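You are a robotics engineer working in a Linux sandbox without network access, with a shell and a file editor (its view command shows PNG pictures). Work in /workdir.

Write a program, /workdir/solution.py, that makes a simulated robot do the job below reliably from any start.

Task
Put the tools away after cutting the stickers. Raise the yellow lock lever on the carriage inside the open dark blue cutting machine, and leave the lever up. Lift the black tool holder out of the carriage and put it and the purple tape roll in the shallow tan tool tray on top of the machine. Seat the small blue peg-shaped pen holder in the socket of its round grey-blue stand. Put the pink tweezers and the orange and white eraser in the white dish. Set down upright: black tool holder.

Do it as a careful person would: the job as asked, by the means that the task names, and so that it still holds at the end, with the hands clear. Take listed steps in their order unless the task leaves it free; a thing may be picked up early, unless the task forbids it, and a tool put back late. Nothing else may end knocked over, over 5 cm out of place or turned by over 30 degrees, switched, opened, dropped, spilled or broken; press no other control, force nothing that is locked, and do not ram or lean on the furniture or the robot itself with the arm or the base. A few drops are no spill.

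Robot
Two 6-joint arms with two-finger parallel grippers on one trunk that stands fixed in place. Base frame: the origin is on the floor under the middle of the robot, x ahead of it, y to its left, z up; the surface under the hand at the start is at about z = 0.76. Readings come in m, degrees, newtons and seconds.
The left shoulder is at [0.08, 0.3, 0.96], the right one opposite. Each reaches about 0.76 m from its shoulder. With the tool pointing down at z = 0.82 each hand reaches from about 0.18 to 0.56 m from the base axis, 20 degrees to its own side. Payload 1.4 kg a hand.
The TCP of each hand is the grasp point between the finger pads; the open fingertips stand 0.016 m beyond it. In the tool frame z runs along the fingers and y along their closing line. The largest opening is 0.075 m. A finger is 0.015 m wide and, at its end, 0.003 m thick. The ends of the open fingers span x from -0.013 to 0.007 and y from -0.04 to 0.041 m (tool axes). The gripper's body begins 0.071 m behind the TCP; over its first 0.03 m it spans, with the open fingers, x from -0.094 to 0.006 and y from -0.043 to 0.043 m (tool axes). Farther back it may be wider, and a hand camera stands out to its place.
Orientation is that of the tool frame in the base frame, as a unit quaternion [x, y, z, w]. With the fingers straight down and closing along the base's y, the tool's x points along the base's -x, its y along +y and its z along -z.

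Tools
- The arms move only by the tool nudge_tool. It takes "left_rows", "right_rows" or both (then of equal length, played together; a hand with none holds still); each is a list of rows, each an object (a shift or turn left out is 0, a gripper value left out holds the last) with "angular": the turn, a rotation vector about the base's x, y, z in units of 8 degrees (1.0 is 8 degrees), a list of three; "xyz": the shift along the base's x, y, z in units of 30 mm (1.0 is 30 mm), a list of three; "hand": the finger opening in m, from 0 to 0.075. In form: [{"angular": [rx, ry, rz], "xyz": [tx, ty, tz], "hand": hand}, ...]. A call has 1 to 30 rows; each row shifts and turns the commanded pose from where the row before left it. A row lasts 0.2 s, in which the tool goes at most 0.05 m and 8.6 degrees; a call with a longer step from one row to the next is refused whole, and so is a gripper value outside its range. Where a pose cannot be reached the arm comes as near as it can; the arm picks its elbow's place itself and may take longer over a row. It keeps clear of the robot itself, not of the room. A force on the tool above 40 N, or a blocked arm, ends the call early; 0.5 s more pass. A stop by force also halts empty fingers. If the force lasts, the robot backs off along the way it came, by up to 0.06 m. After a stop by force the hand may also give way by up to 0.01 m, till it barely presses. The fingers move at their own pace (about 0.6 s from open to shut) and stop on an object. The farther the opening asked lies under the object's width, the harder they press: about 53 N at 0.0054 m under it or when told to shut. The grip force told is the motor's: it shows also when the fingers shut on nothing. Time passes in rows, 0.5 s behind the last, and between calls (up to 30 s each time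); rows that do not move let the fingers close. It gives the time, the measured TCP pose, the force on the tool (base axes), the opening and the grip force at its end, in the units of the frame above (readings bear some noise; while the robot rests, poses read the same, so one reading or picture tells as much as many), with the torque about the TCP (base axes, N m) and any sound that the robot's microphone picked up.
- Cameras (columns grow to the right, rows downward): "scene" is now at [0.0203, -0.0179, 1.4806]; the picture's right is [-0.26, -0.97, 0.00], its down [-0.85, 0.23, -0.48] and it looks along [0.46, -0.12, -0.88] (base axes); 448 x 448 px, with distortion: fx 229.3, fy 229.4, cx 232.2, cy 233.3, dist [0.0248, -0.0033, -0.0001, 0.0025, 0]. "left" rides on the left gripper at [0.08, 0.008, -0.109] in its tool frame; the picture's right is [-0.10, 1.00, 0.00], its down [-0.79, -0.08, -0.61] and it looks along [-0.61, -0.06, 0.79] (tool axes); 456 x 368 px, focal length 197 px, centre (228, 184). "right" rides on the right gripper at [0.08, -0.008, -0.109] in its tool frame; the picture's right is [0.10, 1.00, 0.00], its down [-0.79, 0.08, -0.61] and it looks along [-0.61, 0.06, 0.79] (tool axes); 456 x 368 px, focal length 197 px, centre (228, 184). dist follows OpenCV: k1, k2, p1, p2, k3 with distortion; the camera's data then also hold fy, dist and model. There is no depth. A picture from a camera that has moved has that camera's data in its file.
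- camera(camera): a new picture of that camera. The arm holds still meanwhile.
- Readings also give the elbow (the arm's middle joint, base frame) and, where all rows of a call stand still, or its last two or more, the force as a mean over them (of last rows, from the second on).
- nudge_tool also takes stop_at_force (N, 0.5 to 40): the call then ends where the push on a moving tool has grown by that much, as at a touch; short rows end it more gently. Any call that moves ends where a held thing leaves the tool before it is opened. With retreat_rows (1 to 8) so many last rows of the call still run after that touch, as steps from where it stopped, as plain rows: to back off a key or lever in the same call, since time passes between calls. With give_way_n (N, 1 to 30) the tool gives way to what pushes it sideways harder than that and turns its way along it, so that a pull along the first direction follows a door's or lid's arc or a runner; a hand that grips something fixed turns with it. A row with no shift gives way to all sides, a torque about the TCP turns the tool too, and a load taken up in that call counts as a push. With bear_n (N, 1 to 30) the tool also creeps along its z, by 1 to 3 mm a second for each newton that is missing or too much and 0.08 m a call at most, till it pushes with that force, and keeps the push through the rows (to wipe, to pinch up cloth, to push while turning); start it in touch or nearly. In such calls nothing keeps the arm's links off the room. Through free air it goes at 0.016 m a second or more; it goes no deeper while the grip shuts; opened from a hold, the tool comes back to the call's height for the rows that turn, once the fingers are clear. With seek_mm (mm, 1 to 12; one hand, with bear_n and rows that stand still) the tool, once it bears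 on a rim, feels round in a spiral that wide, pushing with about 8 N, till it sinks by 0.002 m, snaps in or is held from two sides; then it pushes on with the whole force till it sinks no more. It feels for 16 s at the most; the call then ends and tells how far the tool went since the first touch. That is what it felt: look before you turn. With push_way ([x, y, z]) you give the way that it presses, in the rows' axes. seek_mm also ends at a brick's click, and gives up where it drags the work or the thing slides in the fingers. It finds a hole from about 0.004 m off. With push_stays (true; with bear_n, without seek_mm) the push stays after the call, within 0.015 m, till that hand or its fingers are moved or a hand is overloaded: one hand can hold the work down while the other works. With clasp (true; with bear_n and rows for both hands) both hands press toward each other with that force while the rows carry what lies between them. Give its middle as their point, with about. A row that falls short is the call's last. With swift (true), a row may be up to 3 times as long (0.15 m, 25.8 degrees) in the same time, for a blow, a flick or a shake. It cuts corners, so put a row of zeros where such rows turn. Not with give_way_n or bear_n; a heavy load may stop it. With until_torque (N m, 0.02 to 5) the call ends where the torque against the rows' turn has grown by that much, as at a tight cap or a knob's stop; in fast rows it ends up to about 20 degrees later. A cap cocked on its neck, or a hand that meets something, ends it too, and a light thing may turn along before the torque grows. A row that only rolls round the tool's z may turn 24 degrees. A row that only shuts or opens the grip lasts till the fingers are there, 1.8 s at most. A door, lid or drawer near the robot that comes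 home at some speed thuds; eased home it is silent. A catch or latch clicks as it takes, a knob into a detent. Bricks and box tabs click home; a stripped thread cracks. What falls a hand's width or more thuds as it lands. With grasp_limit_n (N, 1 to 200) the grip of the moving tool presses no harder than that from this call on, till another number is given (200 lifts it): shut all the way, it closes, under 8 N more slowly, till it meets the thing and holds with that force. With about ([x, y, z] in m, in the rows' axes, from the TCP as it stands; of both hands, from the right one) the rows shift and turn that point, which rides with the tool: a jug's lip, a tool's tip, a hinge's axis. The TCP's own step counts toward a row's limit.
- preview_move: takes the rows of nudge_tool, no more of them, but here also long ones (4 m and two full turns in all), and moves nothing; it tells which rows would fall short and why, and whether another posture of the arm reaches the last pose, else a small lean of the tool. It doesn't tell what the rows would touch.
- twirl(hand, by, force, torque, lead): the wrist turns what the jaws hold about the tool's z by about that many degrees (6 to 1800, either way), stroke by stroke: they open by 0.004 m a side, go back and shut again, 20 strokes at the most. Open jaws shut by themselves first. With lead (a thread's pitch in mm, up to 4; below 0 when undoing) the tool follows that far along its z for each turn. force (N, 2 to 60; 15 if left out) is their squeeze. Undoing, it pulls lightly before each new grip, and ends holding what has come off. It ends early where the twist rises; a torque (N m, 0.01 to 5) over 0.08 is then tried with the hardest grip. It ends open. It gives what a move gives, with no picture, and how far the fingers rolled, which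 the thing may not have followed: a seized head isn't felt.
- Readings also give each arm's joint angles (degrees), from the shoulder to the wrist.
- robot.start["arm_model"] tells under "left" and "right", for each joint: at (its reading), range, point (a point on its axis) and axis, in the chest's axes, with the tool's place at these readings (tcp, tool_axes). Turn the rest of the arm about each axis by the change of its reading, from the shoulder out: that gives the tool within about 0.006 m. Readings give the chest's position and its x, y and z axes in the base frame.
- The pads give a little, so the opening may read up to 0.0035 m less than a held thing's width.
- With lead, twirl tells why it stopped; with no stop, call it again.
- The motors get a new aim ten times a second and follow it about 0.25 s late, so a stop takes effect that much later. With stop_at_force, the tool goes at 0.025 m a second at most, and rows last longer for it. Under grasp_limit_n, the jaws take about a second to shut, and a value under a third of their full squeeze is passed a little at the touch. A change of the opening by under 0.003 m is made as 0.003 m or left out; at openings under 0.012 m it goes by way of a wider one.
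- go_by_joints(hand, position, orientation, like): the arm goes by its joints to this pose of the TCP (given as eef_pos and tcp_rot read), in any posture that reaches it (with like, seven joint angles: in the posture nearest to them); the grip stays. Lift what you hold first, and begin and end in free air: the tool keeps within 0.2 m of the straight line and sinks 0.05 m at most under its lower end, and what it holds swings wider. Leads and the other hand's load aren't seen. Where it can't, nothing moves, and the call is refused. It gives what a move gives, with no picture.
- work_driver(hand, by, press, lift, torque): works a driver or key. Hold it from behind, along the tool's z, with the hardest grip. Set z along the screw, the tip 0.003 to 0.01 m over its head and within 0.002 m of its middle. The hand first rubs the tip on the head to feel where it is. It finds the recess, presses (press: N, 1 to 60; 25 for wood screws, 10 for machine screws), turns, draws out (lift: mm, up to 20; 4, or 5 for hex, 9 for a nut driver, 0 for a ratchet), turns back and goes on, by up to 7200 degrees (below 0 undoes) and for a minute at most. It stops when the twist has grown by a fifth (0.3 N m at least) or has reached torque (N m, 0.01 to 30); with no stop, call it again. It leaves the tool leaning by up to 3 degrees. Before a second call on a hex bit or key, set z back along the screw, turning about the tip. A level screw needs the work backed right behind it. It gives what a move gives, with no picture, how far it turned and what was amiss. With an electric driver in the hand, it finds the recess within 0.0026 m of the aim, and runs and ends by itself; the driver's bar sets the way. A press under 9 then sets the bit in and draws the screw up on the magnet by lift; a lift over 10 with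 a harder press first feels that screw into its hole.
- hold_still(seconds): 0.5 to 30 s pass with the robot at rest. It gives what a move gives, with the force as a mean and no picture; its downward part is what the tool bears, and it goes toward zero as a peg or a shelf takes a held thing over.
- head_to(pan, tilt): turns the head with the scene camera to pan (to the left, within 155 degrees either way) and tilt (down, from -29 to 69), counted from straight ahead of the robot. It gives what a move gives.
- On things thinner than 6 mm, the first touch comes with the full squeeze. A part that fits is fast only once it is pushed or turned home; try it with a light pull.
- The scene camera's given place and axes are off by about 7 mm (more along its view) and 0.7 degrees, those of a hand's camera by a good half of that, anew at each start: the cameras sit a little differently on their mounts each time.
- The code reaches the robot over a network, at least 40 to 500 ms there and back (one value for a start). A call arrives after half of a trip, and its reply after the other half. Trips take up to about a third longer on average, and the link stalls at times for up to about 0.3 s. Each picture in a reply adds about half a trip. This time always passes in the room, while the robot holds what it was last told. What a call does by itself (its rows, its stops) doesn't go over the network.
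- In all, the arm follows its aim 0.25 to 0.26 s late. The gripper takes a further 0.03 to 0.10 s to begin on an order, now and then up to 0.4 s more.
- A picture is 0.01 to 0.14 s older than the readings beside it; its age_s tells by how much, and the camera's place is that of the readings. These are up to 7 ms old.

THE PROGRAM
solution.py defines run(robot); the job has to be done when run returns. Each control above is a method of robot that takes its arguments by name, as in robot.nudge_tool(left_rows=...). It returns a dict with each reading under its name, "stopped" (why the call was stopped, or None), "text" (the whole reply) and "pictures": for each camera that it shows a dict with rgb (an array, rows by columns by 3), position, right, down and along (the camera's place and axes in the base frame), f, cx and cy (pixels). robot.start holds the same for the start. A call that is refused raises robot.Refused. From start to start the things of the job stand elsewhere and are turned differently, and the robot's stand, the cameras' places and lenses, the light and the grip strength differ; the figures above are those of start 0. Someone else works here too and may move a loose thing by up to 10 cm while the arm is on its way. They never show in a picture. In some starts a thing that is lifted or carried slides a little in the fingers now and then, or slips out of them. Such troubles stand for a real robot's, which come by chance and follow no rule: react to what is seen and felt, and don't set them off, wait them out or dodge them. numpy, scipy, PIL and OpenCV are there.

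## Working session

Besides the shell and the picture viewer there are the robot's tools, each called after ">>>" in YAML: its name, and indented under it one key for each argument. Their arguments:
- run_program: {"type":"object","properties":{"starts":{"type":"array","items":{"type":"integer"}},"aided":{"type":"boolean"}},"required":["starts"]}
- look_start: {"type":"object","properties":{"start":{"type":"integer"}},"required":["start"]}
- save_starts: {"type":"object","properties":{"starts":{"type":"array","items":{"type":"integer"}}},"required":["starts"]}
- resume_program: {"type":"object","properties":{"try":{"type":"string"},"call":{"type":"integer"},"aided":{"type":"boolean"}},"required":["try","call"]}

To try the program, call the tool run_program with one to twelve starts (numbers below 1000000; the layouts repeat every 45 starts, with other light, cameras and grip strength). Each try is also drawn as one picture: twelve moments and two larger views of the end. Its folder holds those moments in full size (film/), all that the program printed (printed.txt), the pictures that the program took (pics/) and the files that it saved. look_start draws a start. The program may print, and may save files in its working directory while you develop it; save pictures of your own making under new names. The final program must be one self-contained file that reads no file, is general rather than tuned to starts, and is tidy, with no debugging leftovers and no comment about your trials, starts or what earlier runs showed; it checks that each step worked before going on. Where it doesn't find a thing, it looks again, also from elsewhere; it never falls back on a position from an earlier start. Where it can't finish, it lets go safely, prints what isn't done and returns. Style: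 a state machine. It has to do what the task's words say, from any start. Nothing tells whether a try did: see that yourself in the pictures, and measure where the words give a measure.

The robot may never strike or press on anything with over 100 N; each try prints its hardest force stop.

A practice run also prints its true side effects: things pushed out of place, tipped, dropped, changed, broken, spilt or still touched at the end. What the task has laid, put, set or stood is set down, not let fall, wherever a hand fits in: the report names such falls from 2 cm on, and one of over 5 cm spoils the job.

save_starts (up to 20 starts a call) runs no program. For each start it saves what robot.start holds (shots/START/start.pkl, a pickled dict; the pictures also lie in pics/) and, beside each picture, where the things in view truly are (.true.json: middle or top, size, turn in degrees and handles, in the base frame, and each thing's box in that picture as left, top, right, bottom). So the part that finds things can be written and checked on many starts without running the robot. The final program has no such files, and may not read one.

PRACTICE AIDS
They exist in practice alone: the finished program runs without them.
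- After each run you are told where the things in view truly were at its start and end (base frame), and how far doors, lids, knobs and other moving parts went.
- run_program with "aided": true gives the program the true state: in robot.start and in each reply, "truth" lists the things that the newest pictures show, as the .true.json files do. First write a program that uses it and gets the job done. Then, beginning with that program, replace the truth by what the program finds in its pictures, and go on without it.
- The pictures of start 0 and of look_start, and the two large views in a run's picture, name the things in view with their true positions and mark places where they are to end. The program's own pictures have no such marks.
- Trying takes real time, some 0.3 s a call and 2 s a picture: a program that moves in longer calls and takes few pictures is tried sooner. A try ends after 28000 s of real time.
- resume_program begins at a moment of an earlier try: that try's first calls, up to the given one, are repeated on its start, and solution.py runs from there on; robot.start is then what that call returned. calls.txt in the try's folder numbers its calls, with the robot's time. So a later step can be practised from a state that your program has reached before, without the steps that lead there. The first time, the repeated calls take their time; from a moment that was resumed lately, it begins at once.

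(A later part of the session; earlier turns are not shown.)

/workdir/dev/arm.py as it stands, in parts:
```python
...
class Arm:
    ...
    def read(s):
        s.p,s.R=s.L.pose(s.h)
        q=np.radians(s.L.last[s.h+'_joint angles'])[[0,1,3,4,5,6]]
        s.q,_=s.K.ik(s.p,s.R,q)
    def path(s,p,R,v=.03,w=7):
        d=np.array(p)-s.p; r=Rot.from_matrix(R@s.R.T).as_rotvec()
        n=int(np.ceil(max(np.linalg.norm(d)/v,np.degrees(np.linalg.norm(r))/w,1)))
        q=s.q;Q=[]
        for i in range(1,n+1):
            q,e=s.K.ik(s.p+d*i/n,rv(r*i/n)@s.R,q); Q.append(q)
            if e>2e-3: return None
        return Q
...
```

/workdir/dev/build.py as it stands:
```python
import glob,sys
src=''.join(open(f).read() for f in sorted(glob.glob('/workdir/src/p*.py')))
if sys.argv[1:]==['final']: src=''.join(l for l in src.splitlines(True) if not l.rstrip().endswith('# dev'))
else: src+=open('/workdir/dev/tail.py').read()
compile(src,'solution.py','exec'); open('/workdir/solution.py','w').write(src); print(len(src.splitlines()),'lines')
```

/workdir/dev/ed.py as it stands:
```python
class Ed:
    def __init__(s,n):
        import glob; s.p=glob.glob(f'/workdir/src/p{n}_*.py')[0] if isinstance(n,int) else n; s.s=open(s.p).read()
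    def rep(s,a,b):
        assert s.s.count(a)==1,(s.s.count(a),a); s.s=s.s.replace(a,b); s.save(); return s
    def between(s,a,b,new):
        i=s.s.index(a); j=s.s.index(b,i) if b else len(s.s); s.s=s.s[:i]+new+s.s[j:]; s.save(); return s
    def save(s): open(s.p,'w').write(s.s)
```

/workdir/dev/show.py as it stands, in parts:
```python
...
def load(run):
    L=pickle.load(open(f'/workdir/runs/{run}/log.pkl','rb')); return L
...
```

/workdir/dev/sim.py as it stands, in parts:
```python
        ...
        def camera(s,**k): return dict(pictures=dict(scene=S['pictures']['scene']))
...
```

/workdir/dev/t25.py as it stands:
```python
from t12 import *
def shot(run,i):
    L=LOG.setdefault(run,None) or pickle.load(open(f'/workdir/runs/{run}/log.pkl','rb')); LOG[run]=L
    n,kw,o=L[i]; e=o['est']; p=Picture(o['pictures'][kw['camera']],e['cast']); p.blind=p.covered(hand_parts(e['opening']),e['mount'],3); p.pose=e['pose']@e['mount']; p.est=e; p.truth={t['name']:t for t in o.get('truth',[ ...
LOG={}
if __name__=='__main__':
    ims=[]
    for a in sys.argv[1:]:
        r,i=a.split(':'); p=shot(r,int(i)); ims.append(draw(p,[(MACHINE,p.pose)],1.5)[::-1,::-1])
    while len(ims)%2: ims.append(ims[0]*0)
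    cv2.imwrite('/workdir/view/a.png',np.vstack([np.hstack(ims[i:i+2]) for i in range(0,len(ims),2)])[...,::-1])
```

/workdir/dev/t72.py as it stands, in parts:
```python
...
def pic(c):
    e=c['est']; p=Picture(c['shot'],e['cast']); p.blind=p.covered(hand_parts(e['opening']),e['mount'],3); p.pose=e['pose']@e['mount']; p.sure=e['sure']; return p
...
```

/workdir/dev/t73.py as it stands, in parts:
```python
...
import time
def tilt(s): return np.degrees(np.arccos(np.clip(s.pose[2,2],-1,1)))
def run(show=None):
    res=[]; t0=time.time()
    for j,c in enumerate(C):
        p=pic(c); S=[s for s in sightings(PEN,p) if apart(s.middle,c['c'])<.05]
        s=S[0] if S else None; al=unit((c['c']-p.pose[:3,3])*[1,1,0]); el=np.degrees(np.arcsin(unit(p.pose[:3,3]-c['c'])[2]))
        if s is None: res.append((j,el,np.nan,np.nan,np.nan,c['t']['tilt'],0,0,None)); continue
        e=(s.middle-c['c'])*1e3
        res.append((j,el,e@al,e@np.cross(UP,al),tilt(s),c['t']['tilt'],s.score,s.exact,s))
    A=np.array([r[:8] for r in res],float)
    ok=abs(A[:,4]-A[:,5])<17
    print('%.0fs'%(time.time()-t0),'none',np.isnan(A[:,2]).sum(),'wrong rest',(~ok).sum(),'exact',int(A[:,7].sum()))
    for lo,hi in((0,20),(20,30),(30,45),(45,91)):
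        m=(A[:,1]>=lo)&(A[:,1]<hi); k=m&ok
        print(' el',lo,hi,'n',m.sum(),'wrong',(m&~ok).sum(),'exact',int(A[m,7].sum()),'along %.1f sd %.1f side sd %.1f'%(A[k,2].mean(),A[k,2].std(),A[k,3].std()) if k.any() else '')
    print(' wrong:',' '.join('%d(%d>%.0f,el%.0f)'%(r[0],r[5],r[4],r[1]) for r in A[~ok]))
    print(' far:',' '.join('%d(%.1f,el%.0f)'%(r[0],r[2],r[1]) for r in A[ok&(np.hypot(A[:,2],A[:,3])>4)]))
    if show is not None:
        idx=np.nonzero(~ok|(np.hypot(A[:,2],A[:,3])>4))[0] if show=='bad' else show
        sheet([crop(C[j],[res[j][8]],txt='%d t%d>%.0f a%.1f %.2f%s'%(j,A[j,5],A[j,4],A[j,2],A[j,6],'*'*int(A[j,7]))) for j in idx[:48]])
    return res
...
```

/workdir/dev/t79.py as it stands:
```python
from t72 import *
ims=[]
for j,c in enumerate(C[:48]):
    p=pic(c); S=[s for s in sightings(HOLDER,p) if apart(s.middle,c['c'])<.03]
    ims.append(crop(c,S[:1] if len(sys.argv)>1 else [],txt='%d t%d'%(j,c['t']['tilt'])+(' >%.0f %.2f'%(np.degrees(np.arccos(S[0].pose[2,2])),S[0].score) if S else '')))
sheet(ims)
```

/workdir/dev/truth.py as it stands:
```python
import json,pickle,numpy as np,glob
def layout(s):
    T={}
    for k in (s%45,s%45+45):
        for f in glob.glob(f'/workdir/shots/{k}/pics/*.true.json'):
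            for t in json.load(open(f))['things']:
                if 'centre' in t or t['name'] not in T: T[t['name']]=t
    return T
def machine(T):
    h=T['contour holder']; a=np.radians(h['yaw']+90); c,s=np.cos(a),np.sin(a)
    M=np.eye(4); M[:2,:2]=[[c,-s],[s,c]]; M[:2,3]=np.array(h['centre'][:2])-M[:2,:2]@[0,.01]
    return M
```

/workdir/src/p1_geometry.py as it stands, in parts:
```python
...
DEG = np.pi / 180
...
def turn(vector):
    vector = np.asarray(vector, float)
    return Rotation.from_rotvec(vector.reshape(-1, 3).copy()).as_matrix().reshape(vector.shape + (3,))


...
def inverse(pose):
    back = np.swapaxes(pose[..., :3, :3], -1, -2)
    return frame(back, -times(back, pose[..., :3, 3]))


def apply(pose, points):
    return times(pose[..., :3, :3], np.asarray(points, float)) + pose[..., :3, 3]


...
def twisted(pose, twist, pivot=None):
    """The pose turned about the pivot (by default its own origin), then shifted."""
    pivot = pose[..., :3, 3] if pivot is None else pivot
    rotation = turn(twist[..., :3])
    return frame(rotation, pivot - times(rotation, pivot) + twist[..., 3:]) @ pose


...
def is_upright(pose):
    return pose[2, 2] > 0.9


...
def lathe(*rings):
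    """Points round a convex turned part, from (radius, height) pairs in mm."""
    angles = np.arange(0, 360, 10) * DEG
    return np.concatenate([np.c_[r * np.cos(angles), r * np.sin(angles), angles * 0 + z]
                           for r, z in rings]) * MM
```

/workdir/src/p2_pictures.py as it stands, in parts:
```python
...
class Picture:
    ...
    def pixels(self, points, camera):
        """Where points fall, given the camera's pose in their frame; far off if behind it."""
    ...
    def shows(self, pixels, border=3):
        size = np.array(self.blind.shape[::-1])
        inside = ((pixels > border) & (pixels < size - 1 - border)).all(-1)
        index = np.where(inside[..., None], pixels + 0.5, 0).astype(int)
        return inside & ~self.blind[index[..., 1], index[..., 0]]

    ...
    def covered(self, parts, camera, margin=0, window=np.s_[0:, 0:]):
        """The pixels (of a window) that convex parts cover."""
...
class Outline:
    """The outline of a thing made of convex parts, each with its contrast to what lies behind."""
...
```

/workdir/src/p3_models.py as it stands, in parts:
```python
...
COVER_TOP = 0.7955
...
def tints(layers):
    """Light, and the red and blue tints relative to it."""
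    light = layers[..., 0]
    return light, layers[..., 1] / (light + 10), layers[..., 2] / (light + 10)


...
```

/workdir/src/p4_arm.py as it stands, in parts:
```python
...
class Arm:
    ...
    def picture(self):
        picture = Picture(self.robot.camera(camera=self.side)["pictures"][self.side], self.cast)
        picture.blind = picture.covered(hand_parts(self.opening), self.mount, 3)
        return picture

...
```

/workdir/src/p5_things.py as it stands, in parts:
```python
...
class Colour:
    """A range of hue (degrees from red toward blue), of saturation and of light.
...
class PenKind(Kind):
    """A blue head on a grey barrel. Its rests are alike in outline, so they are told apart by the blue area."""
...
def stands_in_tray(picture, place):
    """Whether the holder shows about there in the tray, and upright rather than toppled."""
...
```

View /workdir/view/a.png

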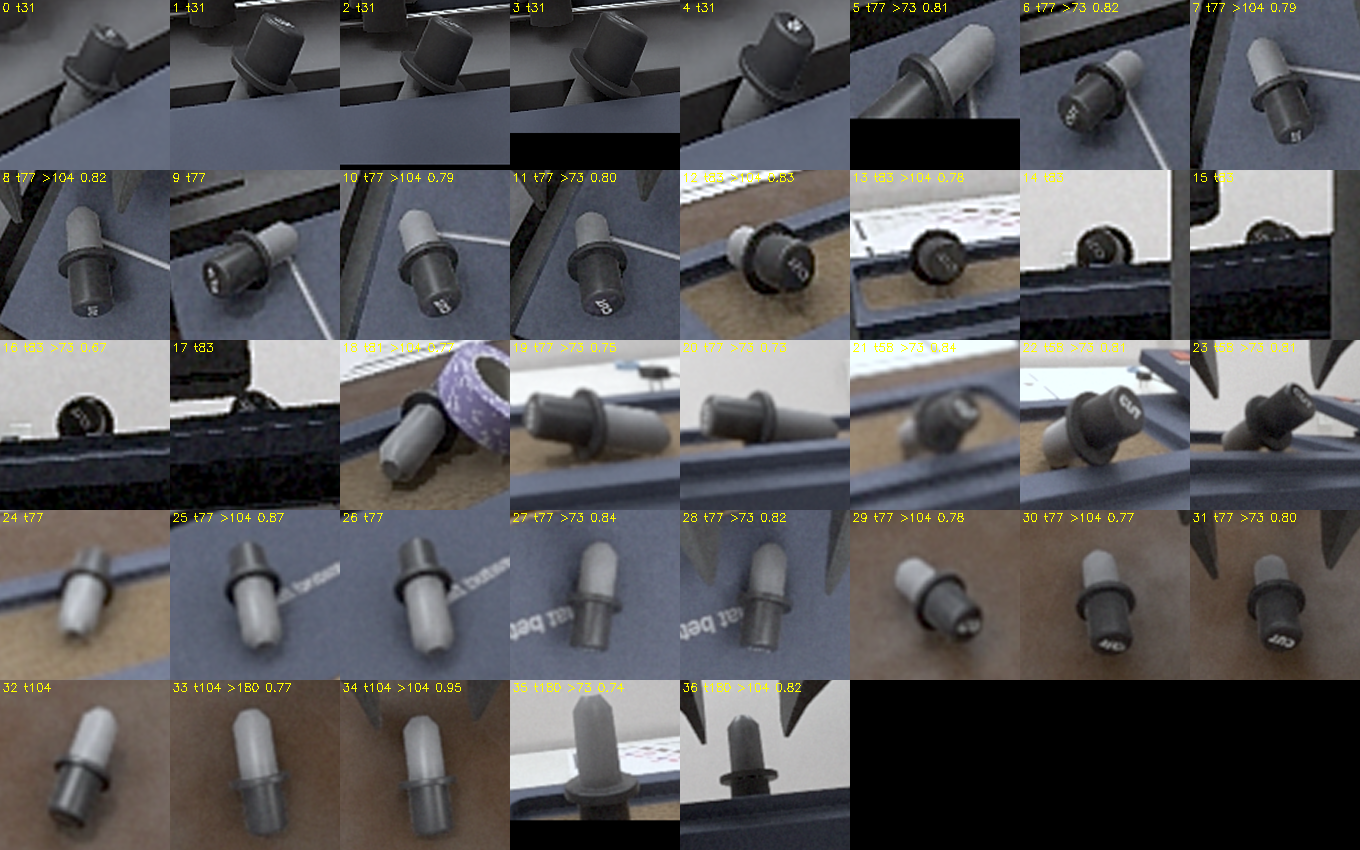

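```bash
cd /workdir/dev && cat > t80.py <<'EOF'
from t25 import *
import glob,os
cases=[]
for d in sorted(glob.glob('/workdir/runs/02[0-8]_start*/log.pkl')):
    r=d.split('/')[-2]
    txt=open(d[:-7]+'out.txt').read().split('\n')
    calls=[int(l.split()[0]) for l in txt if 'holder fit' in l]
    L=LOG[r]=pickle.load(open(d,'rb'))
    for i in calls:
        n,kw,o=L[i]
        if n!='camera' or 'est' not in o: continue
        t={t['name']:t for t in o.get('truth',[])}.get('contour holder')
        if not t or 'centre' not in t or t['tilt']>3: continue
        p=shot(r,i); c=apply(p.B,t['centre'])
        cases.append(dict(r=r,i=i,shot=o['pictures'][kw['camera']],est=o['est'],c=c,t=t))
    LOG.pop(r)
pickle.dump(cases,open('/workdir/dev/tray.pkl','wb')); print(len(cases))
EOF
python t80.py; cat > t81.py <<'EOF'
from t72 import *
import core
out=[]; core.__dict__['trace']=lambda s: out.append(list(map(float,s.split()[-2:])))
rng=np.random.default_rng(0)
T=pickle.load(open('/workdir/dev/tray.pkl','rb')); ok=[stands_in_tray(pic(c),c['c']+rng.normal(size=3)*.002) for c in T]; a=np.array(out)
print('upright ok',sum(ok),'of',len(ok),'fit',np.sort(a[:,0])[:8],'med %.2f'%np.median(a[:,0]),'margin',np.sort(a[:,0]-a[:,1])[:8],'med %.2f'%np.median(a[:,0]-a[:,1]))
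B=[c for c in pickle.load(open('/workdir/dev/black.pkl','rb')) if c['c'][2]>.89]; out.clear()
ok=[stands_in_tray(pic(c),c['c']+rng.normal(size=3)*.004) for c in B]; print('toppled ok',sum(ok),'of',len(ok),[(c['t']['tilt'],*o) for c,o in zip(B,out)])
EOF
export OMP_NUM_THREADS=1; python t81.py; SET=tray python t79.py
```

```text
60
upright ok 44 of 60 fit [0.79 0.79 0.8  0.81 0.81 0.81 0.81 0.82] med 0.88 margin [-0.17 -0.14 -0.13 -0.09 -0.08 -0.08 -0.07 -0.05] med 0.09
toppled ok 2 of 15 [(83, 0.61, 0.87), (83, 0.53, 0.8), (83, 0.52, 0.87), (83, 0.3, 0.43), (83, 0.51, 0.85), (83, 0.3, 0.45), (81, 0.61, 0.75), (77, 0.46, 0.78), (77, 0.46, 0.74), (58, 0.63, 0.72), (58, 0.48, 0.69), (58, 0.52, 0.72), (77, 0.59, 0.63), (180, 0.91, 0.68), (180, 0.76, 0.73)]
```

View /workdir/view/a.png

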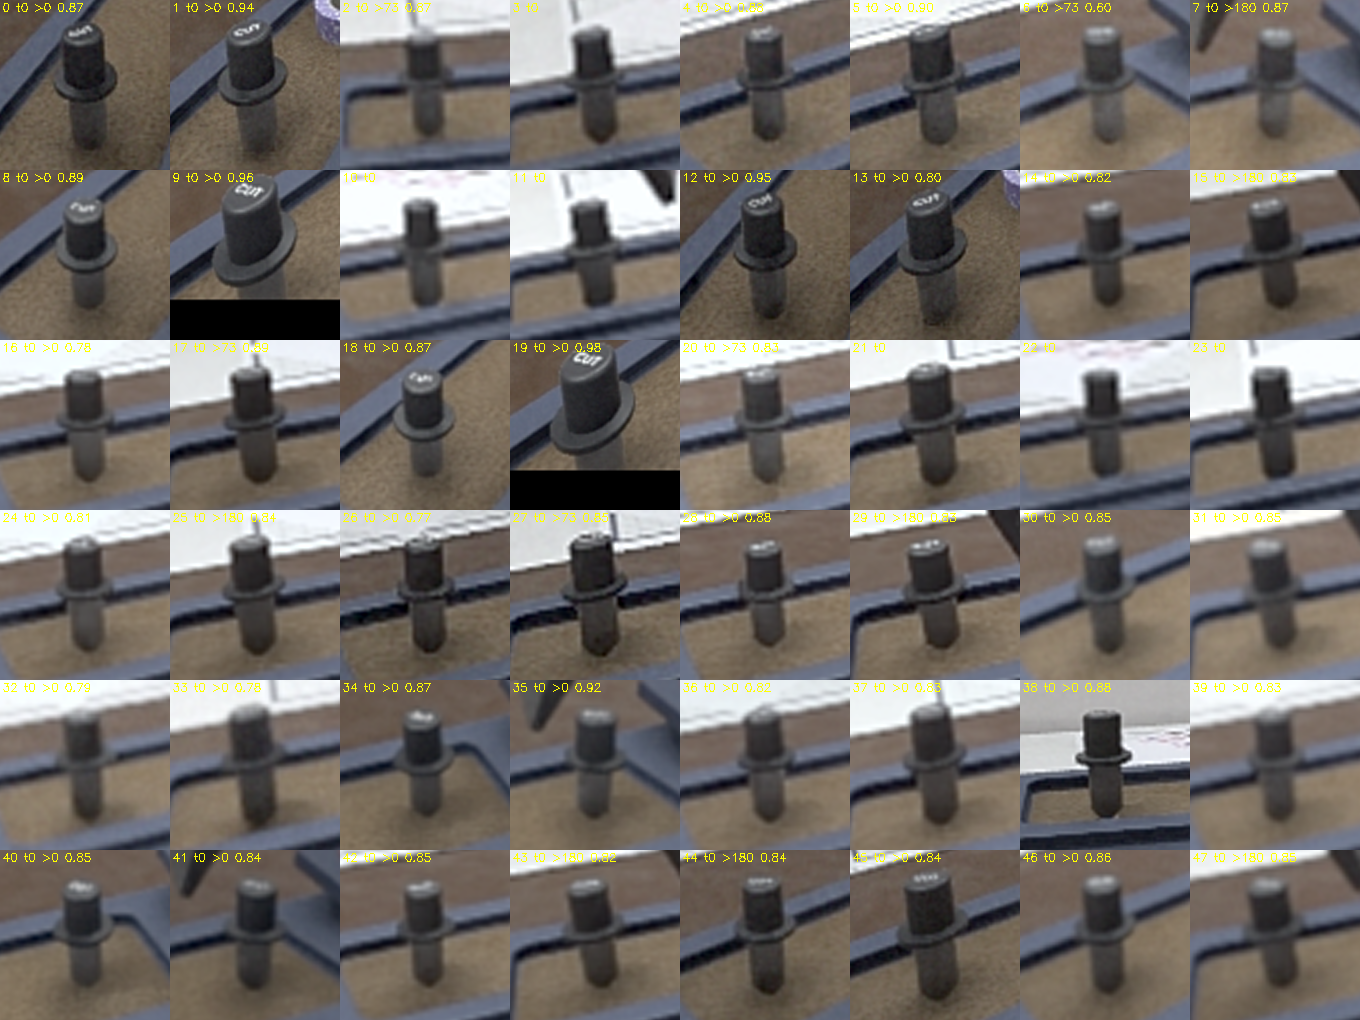

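```bash
cd /workdir && python - <<'EOF'
import sys; sys.path.insert(0,'dev')
from ed import Ed
e=Ed(5)
e.rep('''        variances, directions = np.linalg.eigh(doubt[3:, 3:])
        axes = np.r_[np.sqrt(doubt[2:3]), np.c_[np.zeros((2, 3)), (directions * np.sqrt(variances)).T[1:]]]
''','''        axes = np.zeros((3, 6))
        axes[:, 2:5] = np.linalg.cholesky(doubt[2:5, 2:5]).T
''')
EOF
cd dev; export OMP_NUM_THREADS=1; python t81.py; grep -h "holder fit" ../runs/02[2-8]_start*/out.txt | awk '{print $5-$6, $5}' | sort -n | head -8 | paste -s
```

```text
upright ok 59 of 60 fit [0.8  0.8  0.8  0.81 0.81 0.81 0.82 0.83] med 0.88 margin [-0.02  0.    0.03  0.03  0.03  0.03  0.03  0.05] med 0.13
toppled ok 2 of 15 [(83, 0.59, 0.73), (83, 0.53, 0.77), (83, 0.48, 0.73), (83, 0.3, 0.32), (83, 0.46, 0.74), (83, 0.3, 0.3), (81, 0.54, 0.71), (77, 0.46, 0.68), (77, 0.46, 0.68), (58, 0.64, 0.74), (58, 0.49, 0.65), (58, 0.49, 0.51), (77, 0.54, 0.62), (180, 0.85, 0.7), (180, 0.8, 0.56)]
-0.18 0.58	-0.16 0.65	-0.13 0.58	-0.13 0.59	-0.13 0.65	-0.12 0.64	-0.09 0.32	-0.05 0.56
```

```bash
cd /workdir && python - <<'EOF'
import sys; sys.path.insert(0,'dev')
from ed import Ed
e=Ed(5)
e.between('class PenKind(Kind):','TAPE = Kind','''PEG_HEAD = [lathe((13.5, 29.5), (13.5, 32)), lathe((8.7, 32), (8.7, 48.7), (7.6, 50))]


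class PegKind(Kind):
    """A coloured head with a collar on a grey barrel. It stands on either end, or lies on its collar and one end."""

    def __init__(self, name, colours, barrel, nib, contrasts=(), least=0.65):
        tilt = np.arctan2(29.5, 13.5 - nib)
        super().__init__(name, colours, PEG_HEAD, contrasts,
                         (Colour(saturation=(0, 0.11), light=(30, 999)), [lathe(*barrel, (nib, 0))]),
                         ((0, 0, False), (tilt / DEG, nib * np.sin(tilt), True), (104, 20.8, True), (180, 50, False)),
                         least)

    def head_area(self, picture, camera):
        head = picture.covered(PEG_HEAD, camera)
        return head & ~picture.covered(self.trim[1], camera) if camera[2, 3] < 0.03 else head


class BluePeg(PegKind):
    """Its rests are much alike in outline, so they are told apart by the blue area."""

    def outline(self, pose):
        parts = PEG_HEAD if is_upright(pose) else self.parts  # Upright, the barrel is in the collar's shadow.
        return Outline([apply(pose, part) for part in parts], self.contrasts)

    def match(self, pose, picture, camera, doubt):
        pose, share = super().match(pose, picture, camera, doubt)
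        near = picture.covered(self.parts, inverse(pose) @ camera, 5) & ~picture.blind
        blue = near & (tints(cv2.GaussianBlur(picture.layers, (0, 0), 0.6))[2] > 0.25)
        head = near & self.head_area(picture, inverse(pose) @ camera)
        overlap = (head & blue).sum() / max((head | blue).sum(), 1)
        return pose, (share > 0.7) * (0.4 + 0.6 * overlap + 0.03 * is_upright(pose))


class BlackPeg(PegKind):
    """Its edges are too weak to follow, so it is matched by its dull area; toppled, also by its darker end."""

    def match(self, pose, picture, camera, doubt):
        light, red, blue = tints(cv2.GaussianBlur(picture.layers, (0, 0), 0.8))
        dull = np.clip(1.5 - np.hypot(red, blue) / 0.14, 0, 1)
        own = light[picture.covered(self.parts, inverse(pose) @ camera)]
        shade = (light + 5) / (np.percentile(own, 25) + 5 if len(own) else 1)
        if pose[2, 3] > COVER_TOP + 0.03:
            dull *= np.clip((130 - light) / 40, 0, 1) if is_upright(pose) else np.clip(5 - shade, 0, 1)
        else:
            dull *= np.clip(4 * shade - 1.6, 0, 1)

        def fit(trial):
            view = inverse(trial) @ camera
            body, halo = (picture.covered(self.parts, view, margin) & ~picture.blind for margin in (0, 3))
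            if body.sum() < 20 or picture.shows(picture.pixels(self.points, view)).mean() < 0.6:
                return 0
            agreement = 0.8 if is_upright(trial) else (self.head_area(picture, view) == (shade < 1.45))[body].mean()
            return dull[body].mean() - dull[halo & ~body].mean() + 0.6 * (agreement - 0.8)

        axes = np.zeros((3, 6))
        axes[:, 2:5] = np.linalg.cholesky(doubt[2:5, 2:5]).T
        for size in (1, 1, 0.5, 0.5, 0.25, 0.12):
            steps = np.array(list(product((0, -size, size), repeat=3))) @ axes
            pose = max(twisted(pose, steps[:27 if axes[0, 2] > DEG else 9], apply(pose, self.middle)), key=fit)
        return pose, 0.3 + fit(pose)


HOLDER = BlackPeg("black tool holder", [Colour(saturation=(0, 0.12), light=(5, most)) for most in (30, 44, 62, 85)],
                  ((7.8, 29.5), (7.8, 6.5)), 6.3)
PEN = BluePeg("pen holder",
              [Colour((85, 112), (0.3, 9)), Colour((65, 104), (0.13, 9), faint=True),
               Colour((60, 125), (0.1, 9), faint=True)],
              ((8.5, 29.5), (8.5, 13.5), (6, 9)), 4.5, [(0, 0, 0.35), (0, 0, 0.35), (0.35, -0.1, 0.1)], 0.55)
''')
EOF
cd dev; sed -i 's/sightings(PEN,p)/sightings(KIND,p)/; s/^def tilt/KIND=HOLDER if os.environ.get("SET") in("black","tray") else PEN\ndef tilt/' t73.py; export OMP_NUM_THREADS=1; (python t81.py > /tmp/u.txt &); cat > t82.py <<'EOF'
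from t73 import *
run(list(range(len(C))))
EOF
SET=black python t82.py; sleep 20; cat /tmp/u.txt
```

```text
134s none 9 wrong rest 18 exact 22
 el 0 20 n 6 wrong 4 exact 2 along -4.8 sd 7.4 side sd 1.0
 el 20 30 n 7 wrong 7 exact 3 
 el 30 45 n 4 wrong 2 exact 2 along 1.5 sd 0.5 side sd 0.2
 el 45 91 n 15 wrong 2 exact 14 along 0.0 sd 1.5 side sd 0.8
 wrong: 0(31>nan,el39) 1(31>nan,el24) 2(31>nan,el22) 3(31>nan,el26) 4(31>nan,el41) 9(77>nan,el47) 12(83>104,el23) 15(83>0,el-10) 16(83>104,el-2) 17(83>nan,el-10) 18(81>104,el23) 19(77>104,el15) 20(77>104,el5) 21(58>76,el23) 22(58>76,el18) 23(58>nan,el3) 24(77>nan,el29) 29(77>104,el51)
 far: 14(22.8,el-2) 35(-12.2,el13) 36(-1.8,el-12)
upright ok 60 of 60 fit [0.79 0.79 0.8  0.81 0.81 0.81 0.81 0.82] med 0.87 margin [0.19 0.22 0.25 0.28 0.28 0.28 0.29 0.29] med 0.34
toppled ok 2 of 15 [(83, 0.57, 0.49), (83, 0.53, 0.53), (83, 0.41, 0.61), (83, 0.3, 0.3), (83, 0.46, 0.57), (83, 0.3, 0.3), (81, 0.54, 0.61), (77, 0.45, 0.51), (77, 0.47, 0.35), (58, 0.62, 0.44), (58, 0.47, 0.46), (58, 0.48, 0.38), (77, 0.54, 0.91), (180, 0.85, 0.4), (180, 0.8, 0.48)]
```

View /workdir/view/a.png

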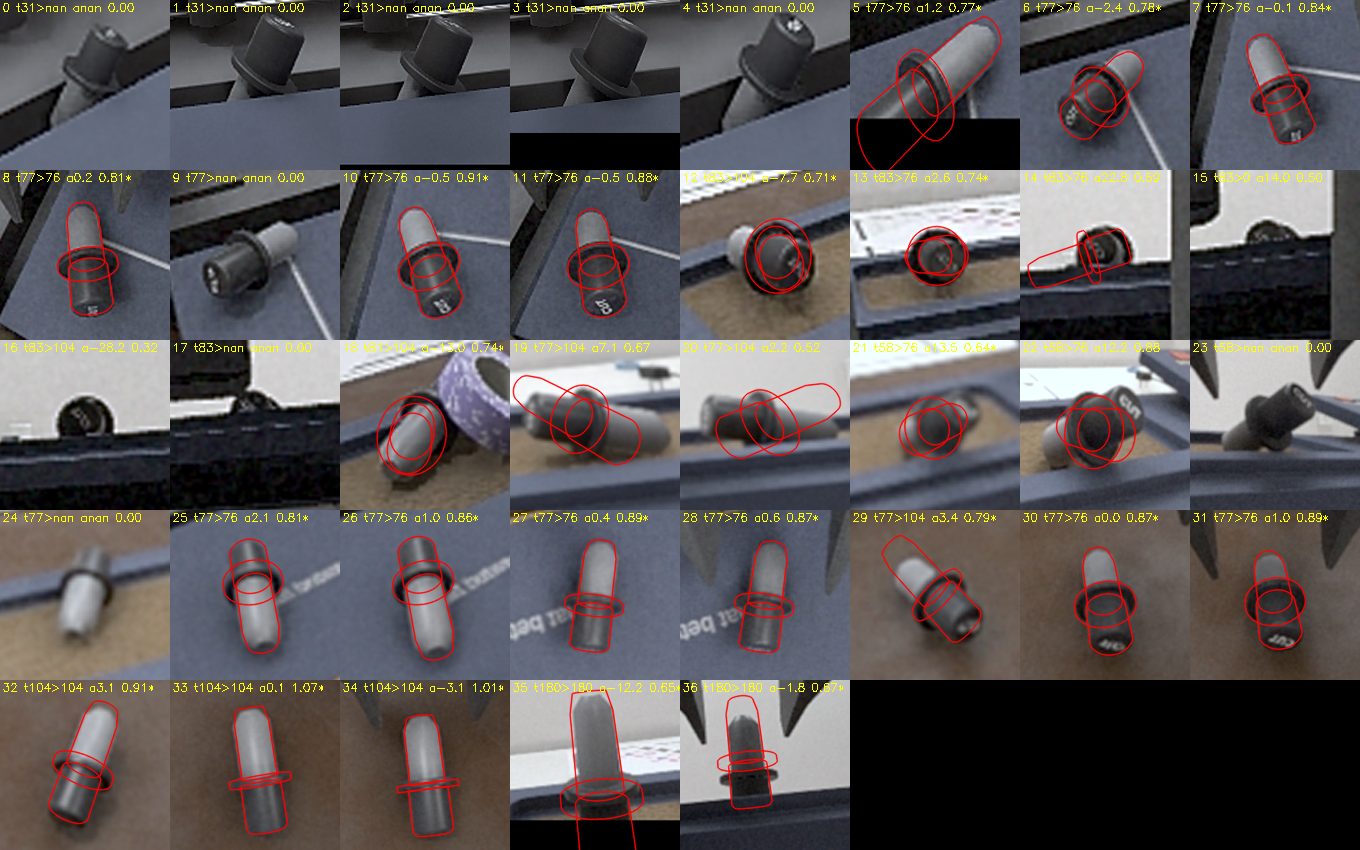

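```bash
cd /workdir && python - <<'EOF'
import sys; sys.path.insert(0,'dev')
from ed import Ed
e=Ed(5)
e.rep("@ turn([0, 73 * DEG, 0])","@ turn([0, HOLDER.rests[1][0] * DEG, 0])")
e.rep("upright > max(0.65, *toppled)","upright > max(0.68, *toppled)")
EOF
grep -n "PEG_TOP\|PEG_BARREL\|PEG_RESTS\|DullKind" src/*.py dev/tail.py; cd dev; export OMP_NUM_THREADS=1; (SET=upright python t73.py > /tmp/u.txt &) ; sleep 1; python t73.py | head -6; head -6 /tmp/u.txt; cd ..; echo '{"none":{}}' > dev/faults.json; python dev/build.py
```

```text
95s none 1 wrong rest 4 exact 134
 el 0 20 n 8 wrong 1 exact 3 along 15.1 sd 10.6 side sd 1.8
 el 20 30 n 11 wrong 0 exact 10 along 4.6 sd 4.1 side sd 1.9
 el 30 45 n 15 wrong 0 exact 14 along 1.2 sd 1.1 side sd 0.8
 el 45 91 n 114 wrong 2 exact 107 along 0.6 sd 1.4 side sd 1.2
 wrong: 11(73>104,el16) 21(104>73,el81) 104(104>nan,el-1) 136(174>73,el47)
31s none 0 wrong rest 0 exact 55
 el 0 20 n 1 wrong 0 exact 0 along -4.0 sd 0.0 side sd 0.0
 el 20 30 n 4 wrong 0 exact 4 along -3.7 sd 0.4 side sd 1.2
 el 30 45 n 12 wrong 0 exact 12 along -0.7 sd 1.0 side sd 0.6
 el 45 91 n 39 wrong 0 exact 39 along 0.3 sd 0.4 side sd 0.4
 wrong: 
2188 lines
```

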